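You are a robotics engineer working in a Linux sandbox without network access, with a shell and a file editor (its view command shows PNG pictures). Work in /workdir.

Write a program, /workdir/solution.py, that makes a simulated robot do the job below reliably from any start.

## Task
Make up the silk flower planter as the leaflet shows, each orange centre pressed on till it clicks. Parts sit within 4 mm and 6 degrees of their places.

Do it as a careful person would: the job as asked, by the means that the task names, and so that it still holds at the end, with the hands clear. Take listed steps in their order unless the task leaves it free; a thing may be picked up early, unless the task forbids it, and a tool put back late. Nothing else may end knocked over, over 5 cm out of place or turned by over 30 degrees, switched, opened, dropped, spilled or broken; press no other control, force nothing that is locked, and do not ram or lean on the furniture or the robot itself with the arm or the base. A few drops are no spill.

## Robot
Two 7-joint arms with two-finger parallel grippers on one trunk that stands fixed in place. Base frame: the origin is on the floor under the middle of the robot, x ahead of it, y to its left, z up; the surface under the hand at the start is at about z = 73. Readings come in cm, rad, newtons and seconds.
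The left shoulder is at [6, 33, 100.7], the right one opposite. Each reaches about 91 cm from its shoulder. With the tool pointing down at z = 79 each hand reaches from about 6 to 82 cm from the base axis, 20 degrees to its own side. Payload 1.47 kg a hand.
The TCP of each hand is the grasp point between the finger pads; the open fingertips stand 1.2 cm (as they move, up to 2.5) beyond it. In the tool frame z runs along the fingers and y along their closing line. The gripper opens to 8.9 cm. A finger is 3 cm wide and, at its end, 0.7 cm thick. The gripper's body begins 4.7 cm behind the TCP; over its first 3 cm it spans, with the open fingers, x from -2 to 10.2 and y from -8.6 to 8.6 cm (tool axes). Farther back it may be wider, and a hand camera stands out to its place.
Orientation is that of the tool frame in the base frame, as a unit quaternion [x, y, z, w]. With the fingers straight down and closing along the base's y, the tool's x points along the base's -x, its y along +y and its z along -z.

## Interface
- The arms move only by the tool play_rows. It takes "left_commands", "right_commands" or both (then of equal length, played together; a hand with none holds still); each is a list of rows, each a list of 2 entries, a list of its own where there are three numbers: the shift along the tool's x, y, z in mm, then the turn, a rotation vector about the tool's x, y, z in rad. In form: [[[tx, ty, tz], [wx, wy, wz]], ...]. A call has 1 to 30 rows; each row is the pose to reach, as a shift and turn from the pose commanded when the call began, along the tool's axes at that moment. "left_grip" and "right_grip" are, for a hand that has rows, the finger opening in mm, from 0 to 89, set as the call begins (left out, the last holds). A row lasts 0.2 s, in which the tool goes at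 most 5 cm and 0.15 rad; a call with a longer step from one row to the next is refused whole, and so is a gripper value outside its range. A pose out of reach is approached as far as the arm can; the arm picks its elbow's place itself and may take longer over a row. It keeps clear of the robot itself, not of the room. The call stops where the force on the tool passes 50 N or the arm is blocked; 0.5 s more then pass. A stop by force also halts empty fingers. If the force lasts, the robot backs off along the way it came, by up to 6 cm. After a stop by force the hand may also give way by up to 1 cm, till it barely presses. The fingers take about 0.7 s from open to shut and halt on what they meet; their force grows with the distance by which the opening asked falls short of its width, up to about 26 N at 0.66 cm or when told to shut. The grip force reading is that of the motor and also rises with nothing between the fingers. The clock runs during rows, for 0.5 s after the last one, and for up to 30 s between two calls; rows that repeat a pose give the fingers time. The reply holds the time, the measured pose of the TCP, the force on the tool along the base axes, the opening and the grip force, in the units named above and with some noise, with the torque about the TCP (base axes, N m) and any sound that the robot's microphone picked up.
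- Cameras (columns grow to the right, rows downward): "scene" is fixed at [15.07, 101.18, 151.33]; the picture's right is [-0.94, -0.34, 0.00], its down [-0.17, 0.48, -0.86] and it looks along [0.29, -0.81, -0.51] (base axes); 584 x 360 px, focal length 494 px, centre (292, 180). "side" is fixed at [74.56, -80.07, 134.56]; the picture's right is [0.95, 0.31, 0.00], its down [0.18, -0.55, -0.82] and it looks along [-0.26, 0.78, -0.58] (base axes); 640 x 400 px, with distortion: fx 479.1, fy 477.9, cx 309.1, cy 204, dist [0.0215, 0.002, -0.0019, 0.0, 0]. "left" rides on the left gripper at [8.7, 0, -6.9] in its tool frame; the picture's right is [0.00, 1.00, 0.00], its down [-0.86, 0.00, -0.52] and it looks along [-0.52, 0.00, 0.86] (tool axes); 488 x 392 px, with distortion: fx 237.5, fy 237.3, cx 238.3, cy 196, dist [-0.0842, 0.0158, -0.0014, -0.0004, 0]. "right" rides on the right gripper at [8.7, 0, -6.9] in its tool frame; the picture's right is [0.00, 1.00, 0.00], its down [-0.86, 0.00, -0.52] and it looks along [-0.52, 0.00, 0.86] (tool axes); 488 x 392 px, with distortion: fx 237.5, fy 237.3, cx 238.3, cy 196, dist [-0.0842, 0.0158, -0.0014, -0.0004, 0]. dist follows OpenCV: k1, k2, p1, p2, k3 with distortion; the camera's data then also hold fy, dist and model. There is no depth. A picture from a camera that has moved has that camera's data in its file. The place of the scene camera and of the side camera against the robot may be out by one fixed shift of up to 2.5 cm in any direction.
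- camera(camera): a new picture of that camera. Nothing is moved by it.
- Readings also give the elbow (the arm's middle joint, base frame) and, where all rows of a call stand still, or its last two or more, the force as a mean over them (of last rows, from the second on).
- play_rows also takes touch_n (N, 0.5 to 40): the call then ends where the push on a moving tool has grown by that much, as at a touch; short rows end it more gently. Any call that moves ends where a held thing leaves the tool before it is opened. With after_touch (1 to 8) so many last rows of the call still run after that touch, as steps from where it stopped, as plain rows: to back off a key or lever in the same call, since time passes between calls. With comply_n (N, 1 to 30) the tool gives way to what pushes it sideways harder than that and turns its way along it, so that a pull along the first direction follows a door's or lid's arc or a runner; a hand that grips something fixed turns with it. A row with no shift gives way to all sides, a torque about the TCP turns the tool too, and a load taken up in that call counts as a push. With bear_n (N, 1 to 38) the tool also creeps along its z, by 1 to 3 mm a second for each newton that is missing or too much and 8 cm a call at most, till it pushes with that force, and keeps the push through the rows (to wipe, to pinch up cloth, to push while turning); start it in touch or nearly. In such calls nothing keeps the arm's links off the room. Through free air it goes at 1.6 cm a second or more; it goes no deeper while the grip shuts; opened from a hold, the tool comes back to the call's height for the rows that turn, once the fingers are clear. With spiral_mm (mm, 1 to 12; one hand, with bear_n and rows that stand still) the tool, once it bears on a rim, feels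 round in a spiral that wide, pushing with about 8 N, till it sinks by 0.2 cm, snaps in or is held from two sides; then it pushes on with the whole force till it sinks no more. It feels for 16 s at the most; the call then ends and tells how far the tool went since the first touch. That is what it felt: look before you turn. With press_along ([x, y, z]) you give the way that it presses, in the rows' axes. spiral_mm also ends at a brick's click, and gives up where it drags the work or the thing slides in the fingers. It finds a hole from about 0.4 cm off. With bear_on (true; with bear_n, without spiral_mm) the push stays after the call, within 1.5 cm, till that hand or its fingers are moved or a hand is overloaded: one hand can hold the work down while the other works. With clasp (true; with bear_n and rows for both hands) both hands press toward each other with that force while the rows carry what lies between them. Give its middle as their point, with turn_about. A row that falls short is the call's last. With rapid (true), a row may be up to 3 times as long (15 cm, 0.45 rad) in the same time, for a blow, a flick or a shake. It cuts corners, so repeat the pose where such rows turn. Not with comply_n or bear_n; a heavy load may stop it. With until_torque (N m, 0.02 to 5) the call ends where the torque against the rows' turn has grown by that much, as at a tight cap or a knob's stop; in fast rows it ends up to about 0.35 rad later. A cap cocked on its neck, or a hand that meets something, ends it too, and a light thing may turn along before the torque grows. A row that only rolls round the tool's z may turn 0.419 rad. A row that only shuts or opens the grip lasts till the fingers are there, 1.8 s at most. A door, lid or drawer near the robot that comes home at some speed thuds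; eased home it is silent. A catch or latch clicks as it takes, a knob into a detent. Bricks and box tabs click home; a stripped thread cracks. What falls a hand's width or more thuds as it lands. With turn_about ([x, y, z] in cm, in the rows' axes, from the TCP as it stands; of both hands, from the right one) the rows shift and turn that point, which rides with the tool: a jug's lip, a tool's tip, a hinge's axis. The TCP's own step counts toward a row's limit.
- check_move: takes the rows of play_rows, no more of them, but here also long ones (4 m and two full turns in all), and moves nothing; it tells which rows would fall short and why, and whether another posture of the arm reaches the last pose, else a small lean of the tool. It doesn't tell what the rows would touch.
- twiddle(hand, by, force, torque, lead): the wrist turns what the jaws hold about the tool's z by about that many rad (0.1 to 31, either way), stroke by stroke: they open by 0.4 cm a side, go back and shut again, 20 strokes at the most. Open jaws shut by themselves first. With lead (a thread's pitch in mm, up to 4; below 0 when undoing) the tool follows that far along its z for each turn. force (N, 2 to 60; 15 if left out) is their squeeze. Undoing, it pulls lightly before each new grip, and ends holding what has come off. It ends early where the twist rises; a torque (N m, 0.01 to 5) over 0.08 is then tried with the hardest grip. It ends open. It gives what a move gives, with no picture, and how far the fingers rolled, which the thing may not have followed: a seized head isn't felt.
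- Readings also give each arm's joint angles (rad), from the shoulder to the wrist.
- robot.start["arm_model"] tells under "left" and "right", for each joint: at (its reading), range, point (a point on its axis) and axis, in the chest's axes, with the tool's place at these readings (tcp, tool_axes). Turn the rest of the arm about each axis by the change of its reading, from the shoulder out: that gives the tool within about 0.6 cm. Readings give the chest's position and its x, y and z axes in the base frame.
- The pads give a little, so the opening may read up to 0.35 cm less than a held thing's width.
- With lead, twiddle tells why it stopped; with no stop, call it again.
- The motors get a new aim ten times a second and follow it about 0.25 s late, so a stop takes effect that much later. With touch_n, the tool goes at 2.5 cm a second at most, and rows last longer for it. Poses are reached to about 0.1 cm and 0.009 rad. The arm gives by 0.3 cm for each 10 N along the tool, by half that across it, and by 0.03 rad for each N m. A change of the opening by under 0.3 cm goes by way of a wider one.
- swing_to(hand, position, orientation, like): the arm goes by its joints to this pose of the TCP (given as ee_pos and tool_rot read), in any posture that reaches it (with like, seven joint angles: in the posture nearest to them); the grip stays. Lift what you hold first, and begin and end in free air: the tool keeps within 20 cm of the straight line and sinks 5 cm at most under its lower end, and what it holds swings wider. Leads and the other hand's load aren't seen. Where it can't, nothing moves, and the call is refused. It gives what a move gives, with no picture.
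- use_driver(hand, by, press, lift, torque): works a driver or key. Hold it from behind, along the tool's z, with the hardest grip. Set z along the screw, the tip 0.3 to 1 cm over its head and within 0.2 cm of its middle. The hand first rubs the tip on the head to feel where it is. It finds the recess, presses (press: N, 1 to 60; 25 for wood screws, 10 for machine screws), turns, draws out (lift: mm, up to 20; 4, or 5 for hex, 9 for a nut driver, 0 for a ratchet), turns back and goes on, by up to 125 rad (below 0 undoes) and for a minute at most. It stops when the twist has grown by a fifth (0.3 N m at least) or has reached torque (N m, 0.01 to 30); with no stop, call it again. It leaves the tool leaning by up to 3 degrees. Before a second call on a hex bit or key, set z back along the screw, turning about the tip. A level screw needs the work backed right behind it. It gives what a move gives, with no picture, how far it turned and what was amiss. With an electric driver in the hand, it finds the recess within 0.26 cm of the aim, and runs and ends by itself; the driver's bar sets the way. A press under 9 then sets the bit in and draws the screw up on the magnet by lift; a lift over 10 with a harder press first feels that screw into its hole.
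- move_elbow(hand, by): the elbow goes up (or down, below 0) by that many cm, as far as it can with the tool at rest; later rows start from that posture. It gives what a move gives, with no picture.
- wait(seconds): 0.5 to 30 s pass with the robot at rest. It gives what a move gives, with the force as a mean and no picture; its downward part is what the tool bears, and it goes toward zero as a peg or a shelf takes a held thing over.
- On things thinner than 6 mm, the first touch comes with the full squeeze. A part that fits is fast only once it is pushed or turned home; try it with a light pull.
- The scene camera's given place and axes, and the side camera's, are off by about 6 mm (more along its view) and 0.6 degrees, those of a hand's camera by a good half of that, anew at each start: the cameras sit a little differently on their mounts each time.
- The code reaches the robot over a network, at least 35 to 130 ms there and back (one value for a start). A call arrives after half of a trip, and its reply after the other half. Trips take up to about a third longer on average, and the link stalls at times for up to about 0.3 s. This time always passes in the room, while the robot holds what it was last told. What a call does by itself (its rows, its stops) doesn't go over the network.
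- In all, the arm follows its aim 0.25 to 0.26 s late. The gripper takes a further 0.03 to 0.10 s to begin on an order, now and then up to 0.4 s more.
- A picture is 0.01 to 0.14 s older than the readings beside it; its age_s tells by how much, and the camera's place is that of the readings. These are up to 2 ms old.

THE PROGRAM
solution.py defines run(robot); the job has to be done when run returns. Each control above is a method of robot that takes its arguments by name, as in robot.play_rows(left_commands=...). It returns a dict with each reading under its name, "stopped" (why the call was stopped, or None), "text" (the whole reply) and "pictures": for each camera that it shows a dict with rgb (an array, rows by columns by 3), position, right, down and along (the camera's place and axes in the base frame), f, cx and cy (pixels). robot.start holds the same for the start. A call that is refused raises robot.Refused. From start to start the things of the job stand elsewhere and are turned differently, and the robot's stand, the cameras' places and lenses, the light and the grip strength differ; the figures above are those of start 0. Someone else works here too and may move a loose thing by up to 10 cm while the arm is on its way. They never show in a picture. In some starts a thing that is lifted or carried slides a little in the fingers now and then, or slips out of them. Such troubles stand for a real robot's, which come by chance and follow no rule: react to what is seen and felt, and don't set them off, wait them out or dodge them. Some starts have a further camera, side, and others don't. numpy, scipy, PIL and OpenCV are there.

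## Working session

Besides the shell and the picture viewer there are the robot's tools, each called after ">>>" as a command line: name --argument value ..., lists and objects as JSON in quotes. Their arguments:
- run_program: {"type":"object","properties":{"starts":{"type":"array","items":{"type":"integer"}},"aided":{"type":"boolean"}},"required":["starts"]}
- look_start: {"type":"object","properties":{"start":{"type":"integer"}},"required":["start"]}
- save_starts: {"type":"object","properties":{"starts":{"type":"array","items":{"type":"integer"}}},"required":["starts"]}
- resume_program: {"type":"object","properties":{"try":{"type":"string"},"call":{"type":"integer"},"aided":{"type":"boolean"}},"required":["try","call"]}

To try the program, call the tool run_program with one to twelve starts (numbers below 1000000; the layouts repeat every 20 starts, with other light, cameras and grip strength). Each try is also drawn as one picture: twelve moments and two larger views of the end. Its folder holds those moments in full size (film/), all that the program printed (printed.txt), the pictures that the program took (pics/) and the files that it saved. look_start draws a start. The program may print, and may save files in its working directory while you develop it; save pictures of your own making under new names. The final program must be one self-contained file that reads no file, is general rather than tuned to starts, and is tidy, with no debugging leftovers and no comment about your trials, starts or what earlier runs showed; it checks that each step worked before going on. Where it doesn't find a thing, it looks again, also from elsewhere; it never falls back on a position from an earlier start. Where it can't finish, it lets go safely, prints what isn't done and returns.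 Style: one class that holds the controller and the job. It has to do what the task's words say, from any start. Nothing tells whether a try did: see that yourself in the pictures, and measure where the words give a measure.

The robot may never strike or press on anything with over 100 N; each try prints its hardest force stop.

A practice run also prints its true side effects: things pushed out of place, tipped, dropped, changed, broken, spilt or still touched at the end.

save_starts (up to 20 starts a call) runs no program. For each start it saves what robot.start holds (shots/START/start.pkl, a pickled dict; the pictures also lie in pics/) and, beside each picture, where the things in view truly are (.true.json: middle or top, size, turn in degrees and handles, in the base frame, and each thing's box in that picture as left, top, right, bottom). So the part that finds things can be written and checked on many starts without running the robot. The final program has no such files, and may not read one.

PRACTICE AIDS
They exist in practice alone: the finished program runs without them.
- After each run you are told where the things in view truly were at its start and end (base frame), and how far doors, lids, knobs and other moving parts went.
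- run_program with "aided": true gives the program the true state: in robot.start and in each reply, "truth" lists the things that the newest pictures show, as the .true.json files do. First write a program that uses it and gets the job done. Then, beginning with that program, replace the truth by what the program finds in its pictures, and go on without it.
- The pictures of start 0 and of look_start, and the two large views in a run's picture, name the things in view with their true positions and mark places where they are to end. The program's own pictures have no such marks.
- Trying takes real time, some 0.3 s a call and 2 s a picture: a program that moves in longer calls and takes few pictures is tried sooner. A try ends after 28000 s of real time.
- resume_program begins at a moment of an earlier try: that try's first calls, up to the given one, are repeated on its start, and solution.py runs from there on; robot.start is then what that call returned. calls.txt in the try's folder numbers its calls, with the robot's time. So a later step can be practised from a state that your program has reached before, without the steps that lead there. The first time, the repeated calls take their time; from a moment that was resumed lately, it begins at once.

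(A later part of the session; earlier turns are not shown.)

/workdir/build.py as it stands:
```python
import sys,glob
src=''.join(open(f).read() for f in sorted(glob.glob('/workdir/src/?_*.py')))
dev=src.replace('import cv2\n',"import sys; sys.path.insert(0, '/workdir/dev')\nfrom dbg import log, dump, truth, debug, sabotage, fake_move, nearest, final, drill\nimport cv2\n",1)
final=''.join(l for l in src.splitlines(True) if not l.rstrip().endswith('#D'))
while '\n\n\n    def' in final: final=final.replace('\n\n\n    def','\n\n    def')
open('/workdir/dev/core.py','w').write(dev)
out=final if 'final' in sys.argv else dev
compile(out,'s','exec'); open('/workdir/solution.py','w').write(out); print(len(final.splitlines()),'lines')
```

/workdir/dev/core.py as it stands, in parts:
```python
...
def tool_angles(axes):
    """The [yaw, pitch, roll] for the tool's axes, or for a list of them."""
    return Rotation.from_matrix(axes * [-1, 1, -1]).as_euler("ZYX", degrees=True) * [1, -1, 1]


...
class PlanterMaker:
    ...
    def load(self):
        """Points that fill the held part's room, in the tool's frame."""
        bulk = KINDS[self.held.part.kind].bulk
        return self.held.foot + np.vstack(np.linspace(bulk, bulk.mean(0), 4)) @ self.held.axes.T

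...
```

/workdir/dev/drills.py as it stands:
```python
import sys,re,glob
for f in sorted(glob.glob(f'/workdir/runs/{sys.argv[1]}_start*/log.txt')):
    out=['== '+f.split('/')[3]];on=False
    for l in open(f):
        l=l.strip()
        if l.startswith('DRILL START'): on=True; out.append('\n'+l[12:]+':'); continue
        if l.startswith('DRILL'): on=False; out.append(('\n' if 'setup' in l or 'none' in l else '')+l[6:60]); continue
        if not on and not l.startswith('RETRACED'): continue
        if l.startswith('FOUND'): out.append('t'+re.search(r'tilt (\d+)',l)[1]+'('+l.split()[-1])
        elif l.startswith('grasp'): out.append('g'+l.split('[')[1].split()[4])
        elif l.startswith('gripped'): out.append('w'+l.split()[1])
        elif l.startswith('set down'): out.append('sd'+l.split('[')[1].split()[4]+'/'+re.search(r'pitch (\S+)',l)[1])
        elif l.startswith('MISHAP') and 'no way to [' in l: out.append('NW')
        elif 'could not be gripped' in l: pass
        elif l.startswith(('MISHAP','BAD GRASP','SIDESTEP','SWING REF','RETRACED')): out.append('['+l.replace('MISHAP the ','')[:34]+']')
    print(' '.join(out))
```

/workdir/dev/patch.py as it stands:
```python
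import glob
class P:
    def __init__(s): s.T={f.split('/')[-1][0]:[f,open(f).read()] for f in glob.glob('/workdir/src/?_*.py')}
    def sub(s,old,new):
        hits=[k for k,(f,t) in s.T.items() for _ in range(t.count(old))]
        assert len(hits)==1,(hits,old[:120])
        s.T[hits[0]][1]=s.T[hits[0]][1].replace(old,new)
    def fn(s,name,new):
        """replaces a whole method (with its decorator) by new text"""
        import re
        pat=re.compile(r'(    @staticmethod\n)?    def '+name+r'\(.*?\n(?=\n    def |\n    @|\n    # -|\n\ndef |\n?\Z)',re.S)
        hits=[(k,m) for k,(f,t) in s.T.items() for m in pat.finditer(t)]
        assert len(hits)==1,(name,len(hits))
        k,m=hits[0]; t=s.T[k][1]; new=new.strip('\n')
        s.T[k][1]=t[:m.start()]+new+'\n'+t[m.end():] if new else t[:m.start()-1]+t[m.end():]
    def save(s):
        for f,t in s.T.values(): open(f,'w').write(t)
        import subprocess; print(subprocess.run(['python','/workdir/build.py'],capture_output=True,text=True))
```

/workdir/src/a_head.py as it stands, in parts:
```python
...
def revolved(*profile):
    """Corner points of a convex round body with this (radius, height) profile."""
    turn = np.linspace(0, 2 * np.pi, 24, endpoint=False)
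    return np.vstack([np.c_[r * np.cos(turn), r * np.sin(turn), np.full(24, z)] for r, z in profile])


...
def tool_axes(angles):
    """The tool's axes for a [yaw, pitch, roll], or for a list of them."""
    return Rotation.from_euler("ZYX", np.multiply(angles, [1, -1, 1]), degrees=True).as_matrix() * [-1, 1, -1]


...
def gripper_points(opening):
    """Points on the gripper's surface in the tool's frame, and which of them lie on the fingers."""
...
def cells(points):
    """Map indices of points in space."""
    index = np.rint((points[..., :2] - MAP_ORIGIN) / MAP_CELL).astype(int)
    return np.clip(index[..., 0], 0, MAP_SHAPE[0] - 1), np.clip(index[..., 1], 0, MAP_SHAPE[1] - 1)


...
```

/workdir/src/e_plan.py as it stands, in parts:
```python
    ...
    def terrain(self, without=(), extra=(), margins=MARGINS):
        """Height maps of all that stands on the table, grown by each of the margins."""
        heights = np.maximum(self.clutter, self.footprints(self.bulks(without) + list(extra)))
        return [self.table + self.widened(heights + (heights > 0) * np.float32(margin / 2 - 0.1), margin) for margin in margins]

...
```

```bash
cd /workdir && grep -n -B3 "forearm on" runs/039_start2053/log.txt | cut -c1-260; grep -l "was blocked" runs/0[23]*/log.txt | while read f; do grep -H "was blocked" $f | sed 's/F \[[^]]*\]//; s/; the comm.*//' | cut -c6-170; done | tail -12; python - <<'EOF'
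import sys,pickle; sys.path.insert(0,'/workdir/dev')
import numpy as np
from scipy.spatial.transform import Rotation as Ro
import core
with open('/workdir/runs/039_start2053/rec.pkl','rb') as f:
    while True:
        try: n,name,kw,o=pickle.load(f)
        except EOFError: break
        if n in (290,291,296,297,531,532) and 'left_ee_pos' in o:
            R=Ro.from_quat(o['left_tool_rot']).as_matrix(); print(n,o['left_ee_pos'],core.tool_angles(R).round(),'wrist',(np.array(o['left_ee_pos'])-24.7*R[:,2]).round(),'elbow',o['left_elbow'],o['left_joint angles'],o.get('hardest press of base, trunk or arm so far'))
EOF
```

```text
471-  gripped 1.63
472-  #529 t1000 l n6 [44.4, -12.3, 80.24] F [0.6, -0.1, 0.0] w 1.63   
473-  #531 t1015 l n20 [41.08, 3.12, 79.56] F [0.2, -1.1, -0.3] w 1.63   
474:  #532 t1017 l n7 [40.11, 5.92, 79.31] F [0.2, -0.5, 0.8] w 1.63  stopped in row 5 (left hand): the arm was blocked (forearm on something outside); the commanded pose is now the measured one 
034_start2199/log.txt:  #360 t599 l n6 [47.57, 11.55, 78.99]  w 1.67  stopped in row 6 (left hand): the arm was blocked (forearm on something outside)
035_start2053/log.txt:  #750 t1245 l n17 [34.29, 4.82, 79.1]  w 1.56  stopped in row 17 (left hand): the arm was blocked (hand on something outside)
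035_start2053/log.txt:  #754 t1264 l n17 [36.32, 4.98, 77.48]  w 1.56 {'touch_n': 2.5} stopped in row 15 (left hand): the arm was blocked (forearm on something outsi
036_start2053/log.txt:  #343 t593 l n3 [44.04, -21.65, 79.28]  w 8.37  stopped in row 2 (left hand): the arm was blocked (forearm on something outside)
036_start2178/log.txt:  #331 t519 r n7 [49.48, -4.77, 78.68]  w 3.27  stopped in row 7 (right hand): the arm was blocked (forearm on something outside)
036_start2228/log.txt:  #636 t1067 r n7 [50.71, -7.66, 79.01]  w 3.09  stopped in row 7 (right hand): the arm was blocked (hand on something outside)
036_start2228/log.txt:  #655 t1184 r n24 [50.59, -7.55, 79.35]  w 3.04 {'touch_n': 3} stopped in row 6 (right hand): the arm was blocked (hand on something outside)
037_start2053/log.txt:  #134 t219 l n6 [44.62, -22.18, 77.87]  w 3.24  stopped in row 6 (left hand): the arm was blocked (forearm on something outside)
037_start2178/log.txt:  #363 t568 r n20 [49.55, -33.24, 80.28]  w 1.62  stopped in row 18 (right hand): the arm was blocked (forearm on something outside)
037_start2178/log.txt:  #389 t677 r n30 [49.68, -33.25, 80.15]  w 1.62 {'touch_n': 3} stopped in row 18 (right hand): the arm was blocked (forearm on something outsi
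039_start2053/log.txt:  #532 t1017 l n7 [40.11, 5.92, 79.31]  w 1.63  stopped in row 5 (left hand): the arm was blocked (forearm on something outside)
290 [41.78, 4.16, 80.53] [123. -32.   0.] wrist [ 35.  15. 101.] elbow [13.23, 26.12, 128.9] [0.766, 0.164, 0.01, 2.452, 1.782, 0.117, -1.969] None
291 [33.9, 10.06, 78.58] [-160.  -56.    0.] wrist [15.  3. 92.] elbow [-5.7, 9.22, 114.64] [2.176, 0.958, -0.805, 2.276, 2.541, -0.52, -0.684] None
296 [40.85, 3.82, 78.76] [133. -40.  -0.] wrist [30. 15. 98.] elbow [18.48, 25.81, 126.55] [0.494, 0.333, 0.103, 2.756, -0.197, -0.635, -0.044] None
297 [40.95, 3.01, 77.05] [180. -56.  -0.] wrist [21.  3. 91.] elbow [16.07, 11.44, 118.71] [1.098, 0.749, 0.136, 2.382, 1.223, -1.056, -0.058] None
531 [41.08, 3.12, 79.56] [109. -48.   0.] wrist [35. 21. 96.] elbow [25.85, 41.79, 121.0] [-0.613, 0.707, 0.944, 2.695, -0.468, -0.447, -0.695] None
532 [40.11, 5.92, 79.31] [125. -63.   0.] wrist [28. 24. 90.] elbow [31.3, 41.6, 113.79] [-0.461, 0.977, 0.747, 2.806, -0.396, -1.115, -0.846] 38 N
```

```bash
cd /workdir && cat > tmp/p7.py <<'EOF'
import sys; sys.path.insert(0,'/workdir/dev')
from patch import P
p=P()
p.fn('shortfall','''
    @staticmethod
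    def shortfall(terrain, poses, opening, room, load=None):
        """How far each pose would have to rise for the gripper, its load and a low-lying wrist to keep this much room."""
        points, fingers = gripper_points(opening)
        load = np.empty((0, 3)) if load is None else load
        points, fingers = np.vstack([WRIST, points, load]), np.r_[[False] * len(WRIST), fingers, np.ones(len(load), bool)]
        world = poses[:, None, :3] + points @ tool_axes(poses[:, 3:]).transpose(0, 2, 1)
        index = cells(world)
        rises = np.where(fingers, terrain[room][index], terrain[room + 1][index] + 0.3) - world[..., 2]
        rises[abs(poses[:, 4]) < LOW_WRIST, :len(WRIST)] = -np.inf
        return rises.max(axis=1)
''')
p.sub('''RELEASE_PITCHES = (-67, 46)''','''LOW_WRIST = 55  # beyond this pitch the wrist's joints come down among the things on the table
RELEASE_PITCHES = (-67, 46)''')
p.sub('''BOW_STICK = ''','''WRIST = revolved((10.5, -21.5), (12.0, -24.7), (11.5, -28))
BOW_STICK = ''')
p.save()
EOF
python tmp/p7.py; python dev/lint.py; echo '{"p":{},"each":1,"tilt":[0,25],"move":0,"drill":[["leaf",0],["centre",0]],"n":6}' > dev/cfg.json; timeout 500 python tmp/t71.py 2>&1 | grep -v WAYS | cut -c1-110
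```

```text
CompletedProcess(args=['python', '/workdir/build.py'], returncode=0, stdout='1689 lines\n', stderr='')
undefined self. set() unused methods set()
undefined names set() unused set()
long lines []
034_start2067 stem [68.78 16.87 73.78] [-0.83 -0.56 -0.  ]
   0 25.8 left 0 [ 66.34  15.3   75.99  49.06 -15.     0.  ] 0.6 s
034_start2086 leaf [46.26 26.94 74.2 ] [-0.  0. -1.]
   0 inf left 0 [ 47.14  27.83  75.63 221.41   0.     0.  ] 0.1 s
   2 inf left 0 [ 47.14  27.83  75.63 221.41   0.     0.  ] 0.1 s
034_start2143 leaf [46.56  9.52 74.23] [-0.  0. -1.]
   0 18.0 left 0 [46.73  9.54 76.03 36.95 25.    0.  ] 0.2 s
034_start2143 leaf [38.37 12.98 74.23] [ 0.  0. -1.]
   0 22.8 right 0 [ 37.25  13.55  75.66 -31.01   0.     0.  ] 0.1 s
034_start2009 leaf [68.27 24.7  73.92] [0.3  0.9  0.31]
   0 6.7 left 90 [68.84 26.13 74.79 71.63 -7.    0.  ] 0.5 s
034_start2009 leaf [67.38 16.47 73.92] [-0.03  0.95  0.31]
   0 11.6 left 0 [67.35 17.24 75.93  1.97  0.    0.  ] 0.5 s
034_start2228 large [ 66.58 -23.5   74.78] [-0.22 -0.83  0.52]
   0 6.8 right 0 [  65.69  -26.47   75.97 -104.94  -35.      0.  ] 0.9 s
  SIDESTEP [3. 0.] [2.7 0.1]
033_start2101 calyx [64.99 -4.43 78.15] [-0.04  0.38  0.92]
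   0 inf left 0 [65.18 -5.36 81.17 95.73  0.    0.  ] 1.3 s
   2 7.5 right 0 [ 63.94  -3.4   80.57 -39.27   0.     0.  ] 1.3 s
```

>>> run_program --starts '[2053,2199,2086]' --aided true

```text
start 2053: the program ran to its end; ended at 730 s after 412 calls; force stops 0; side effects: none; picture: runs/040_start2053/film.png
truly, at the start (base frame, cm): flower planter middle [53.1, 7.1, 75.4], turned -100.0 degrees; flower stem middle [47.4, 24.0, 80.0], turned -90.0 degrees; leaf pair middle [42.9, 32.5, 73.7], turned -101.0 degrees; flower calyx middle [24.9, 12.4, 73.5], turned -147.0 degrees; large pink petal cup middle [32.1, -7.2, 74.0], turned -76.0 degrees; small pink petal cup middle [35.5, 1.6, 74.0], turned -152.0 degrees; flower stem middle [51.2, 24.0, 80.0], turned -90.0 degrees; leaf pair middle [54.0, 31.4, 73.7], turned 175.0 degrees; flower calyx middle [34.0, 21.0, 73.5], turned -47.0 degrees; large yellow petal cup middle [40.9, 16.8, 74.0], turned -1.0 degrees; small yellow petal cup middle [26.1, 0.9, 74.0], turned -80.0 degrees; flower stem middle [55.0, 24.0, 80.0], turned -90.0 degrees; leaf pair middle [70.5, 29.9, 73.7], turned 139.0 degrees; flower calyx middle [32.5, 34.3, 73.5], turned 65.0 degrees; large purple petal cup middle [54.4, -12.9, 74.0], turned 69.0 degrees; small purple petal cup middle [28.1, -21.5, 74.0], turned 102.0 degrees
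truly, at the end (base frame, cm): flower planter middle [53.1, 7.1, 75.4], turned -100.0 degrees; flower stem middle [47.4, 24.0, 80.0], turned -90.0 degrees; leaf pair middle [42.9, 32.5, 73.7], turned -101.0 degrees; flower calyx middle [24.9, 12.4, 73.5], turned -147.0 degrees; large pink petal cup middle [32.1, -7.2, 74.0], turned -76.0 degrees; small pink petal cup middle [35.5, 1.6, 74.0], turned -152.0 degrees; flower stem middle [51.2, 24.0, 80.0], turned -90.0 degrees; leaf pair middle [54.0, 31.4, 73.7], turned 175.0 degrees; flower calyx middle [34.0, 21.0, 73.5], turned -47.0 degrees; large yellow petal cup middle [40.9, 16.8, 74.0], turned -1.0 degrees; small yellow petal cup middle [26.1, 0.9, 74.0], turned -80.0 degrees; flower stem middle [55.0, 24.0, 80.0], turned -90.0 degrees; leaf pair middle [46.4, 5.2, 73.7], turned -87.0 degrees; flower calyx middle [32.5, 34.3, 73.5], turned 65.0 degrees; large purple petal cup middle [54.4, -12.9, 74.0], turned 69.0 degrees; bow pick middle [23.9, 27.0, 76.0], turned -96.0 degrees

start 2199: the program ran to its end; ended at 940 s after 506 calls; force stops 0; side effects: none; picture: runs/040_start2199/film.png
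truly, at the start (base frame, cm): flower planter middle [59.5, 2.3, 75.4], turned -90.0 degrees; flower stem middle [57.4, 19.0, 80.0], turned -90.0 degrees; leaf pair middle [74.5, 29.7, 73.7], turned -133.0 degrees; flower calyx middle [68.7, 12.5, 73.5], turned -13.0 degrees; large pink petal cup middle [55.4, -19.9, 74.0], turned -96.0 degrees; small pink petal cup middle [50.0, -6.1, 74.0], turned 81.0 degrees; flower stem middle [61.2, 19.0, 80.0], turned -90.0 degrees; leaf pair middle [42.1, 32.8, 73.7], turned -16.0 degrees; flower calyx middle [35.6, 18.7, 73.5], turned -33.0 degrees; large yellow petal cup middle [44.9, -19.4, 74.0], turned -107.0 degrees; small yellow petal cup middle [49.1, 0.9, 74.0], turned 113.0 degrees; flower stem middle [65.0, 19.0, 80.0], turned -90.0 degrees; leaf pair middle [67.1, 29.0, 73.7], turned -80.0 degrees; flower calyx middle [46.5, 25.0, 73.5], turned -24.0 degrees; large purple petal cup middle [41.3, -9.5, 74.0], turned 82.0 degrees; small purple petal cup middle [72.2, -31.8, 74.0], turned 52.0 degrees
truly, at the end (base frame, cm): flower planter middle [59.5, 2.3, 75.4], turned -90.0 degrees; flower stem middle [57.4, 19.0, 80.0], turned -90.0 degrees; leaf pair middle [74.5, 29.7, 73.7], turned -133.0 degrees; flower calyx middle [68.7, 12.5, 73.5], turned -13.0 degrees; large pink petal cup middle [55.4, -19.9, 74.0], turned -96.0 degrees; small pink petal cup middle [50.0, -6.1, 74.0], turned 81.0 degrees; flower stem middle [61.2, 19.0, 80.0], turned -90.0 degrees; leaf pair middle [42.1, 32.8, 73.7], turned -16.0 degrees; flower calyx middle [35.6, 18.7, 73.5], turned -33.0 degrees; large yellow petal cup middle [44.9, -19.4, 74.0], turned -107.0 degrees; small yellow petal cup middle [49.1, 0.9, 74.0],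 turned 113.0 degrees; flower stem middle [65.0, 19.0, 80.0], turned -90.0 degrees; leaf pair middle [67.1, 29.0, 73.7], turned -80.0 degrees; flower calyx middle [46.5, 25.0, 73.5], turned -24.0 degrees; large purple petal cup middle [41.3, -9.5, 74.0], turned 82.0 degrees; small purple petal cup middle [72.2, -31.8, 74.0], turned 52.0 degrees

start 2086: the program ran to its end; ended at 1335 s after 724 calls; force stops 0; side effects: none; picture: runs/040_start2086/film.png
truly, at the start (base frame, cm): flower planter middle [54.3, 4.0, 75.4], turned -90.0 degrees; flower stem middle [51.0, 23.5, 80.0], turned -72.0 degrees; leaf pair middle [40.8, 11.4, 73.7], turned -179.0 degrees; flower calyx middle [40.3, 31.1, 73.5], turned 168.0 degrees; large pink petal cup middle [41.5, -2.2, 74.0], turned 160.0 degrees; small pink petal cup middle [62.9, -15.2, 74.0], turned 11.0 degrees; flower stem middle [54.6, 24.7, 80.0], turned -72.0 degrees; leaf pair middle [64.7, 25.5, 73.7], turned -89.0 degrees; flower calyx middle [32.7, 37.5, 73.5], turned 18.0 degrees; large yellow petal cup middle [51.9, -22.3, 74.0], turned 172.0 degrees; small yellow petal cup middle [34.0, 22.5, 74.0], turned -36.0 degrees; flower stem middle [58.2, 25.9, 80.0], turned -72.0 degrees; leaf pair middle [55.4, 35.1, 73.7], turned -18.0 degrees; flower calyx middle [41.4, 6.2, 73.5], turned 60.0 degrees; large purple petal cup middle [63.5, -4.4, 74.0], turned 0.0 degrees; small purple petal cup middle [30.8, 4.0, 74.0], turned -31.0 degrees
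truly, at the end (base frame, cm): flower planter middle [54.3, 4.0, 75.4], turned -90.0 degrees; flower stem middle [51.0, 23.5, 80.0], turned -72.0 degrees; leaf pair middle [42.0, 11.9, 73.7], turned -152.0 degrees; flower calyx middle [40.3, 31.1, 73.5], turned 168.0 degrees; large pink petal cup middle [41.5, -2.2, 74.0], turned 160.0 degrees; small pink petal cup middle [62.9, -15.2, 74.0], turned 11.0 degrees; flower stem middle [54.6, 24.7, 80.0], turned -72.0 degrees; leaf pair middle [64.7, 25.5, 73.7], turned -89.0 degrees; flower calyx middle [32.7, 37.5, 73.5], turned 18.0 degrees; large yellow petal cup middle [51.9, -22.3, 74.0], turned 172.0 degrees; small yellow petal cup middle [34.0, 22.5, 74.0], turned -36.0 degrees; flower stem middle [58.2, 25.9, 80.0], turned -72.0 degrees; leaf pair middle [55.4, 35.1, 73.7], turned -18.0 degrees; flower calyx middle [41.4, 6.2, 73.5], turned 60.0 degrees; large purple petal cup middle [63.5, -4.4, 74.0], turned 0.0 degrees; small purple petal cup middle [30.8, 4.0, 74.0], turned -31.0 degrees
```

```bash
cd /workdir && python dev/drills.py 040 | cut -c1-220; grep -c "was blocked" runs/040*/log.txt
```

```text
== 040_start2053 
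leaf 0: t0(0) OK leaf 
centre 0: t90(None g-56. NW g35. w1.57 sd-55./-55 t0(None OK centre 
none leaf 
centre 0: t90(None g25. w1.55 sd-65./-65 t0(None OK centre 
none leaf 
centre 0: t90(None g-56. w1.55 sd34./34 t0(None OK centre
== 040_start2086 
leaf 0: t180(180) g35. w1.68 sd-67./-145 NW sd-67./-145 NW sd-67./-145 NW sd-67./-145 t72(72) g7. w8.35 sd-65./-65 t0(0) OK leaf 
centre 0: t180(None g0. w1.57 sd-56./-180 t90(None g25. w1.57 sd-65./-65 t0(None OK centre 
leaf 0: t0(0) OK leaf 
centre 0: t90(None g-7. w1.55 sd-7./-97 t90(None g25. w1.6 sd-65./-65 t0(None OK centre 
leaf 0: t0(0) OK leaf 
centre 0: t180(None g7. w1.59 sd-56./-173 t90(None g25. w1.55 sd-65./-65 t0(None OK centre
== 040_start2199 
none leaf 
centre 0: t90(None g-45. w1.56 sd45./45 t90(None g25. w1.56 sd-65./-65 t0(None OK centre 
none leaf 
centre 0: t180(None g7. w1.58 sd-56./-173 t90(None g25. w1.59 sd-65./-65 t0(None OK centre 
none leaf 
centre 0: t180(None g7. w1.61 sd-56./-173 t90(None g25. w1.56 sd-65./-65 t0(None OK centre
runs/040_start2053/log.txt:0
runs/040_start2086/log.txt:0
runs/040_start2199/log.txt:0
```

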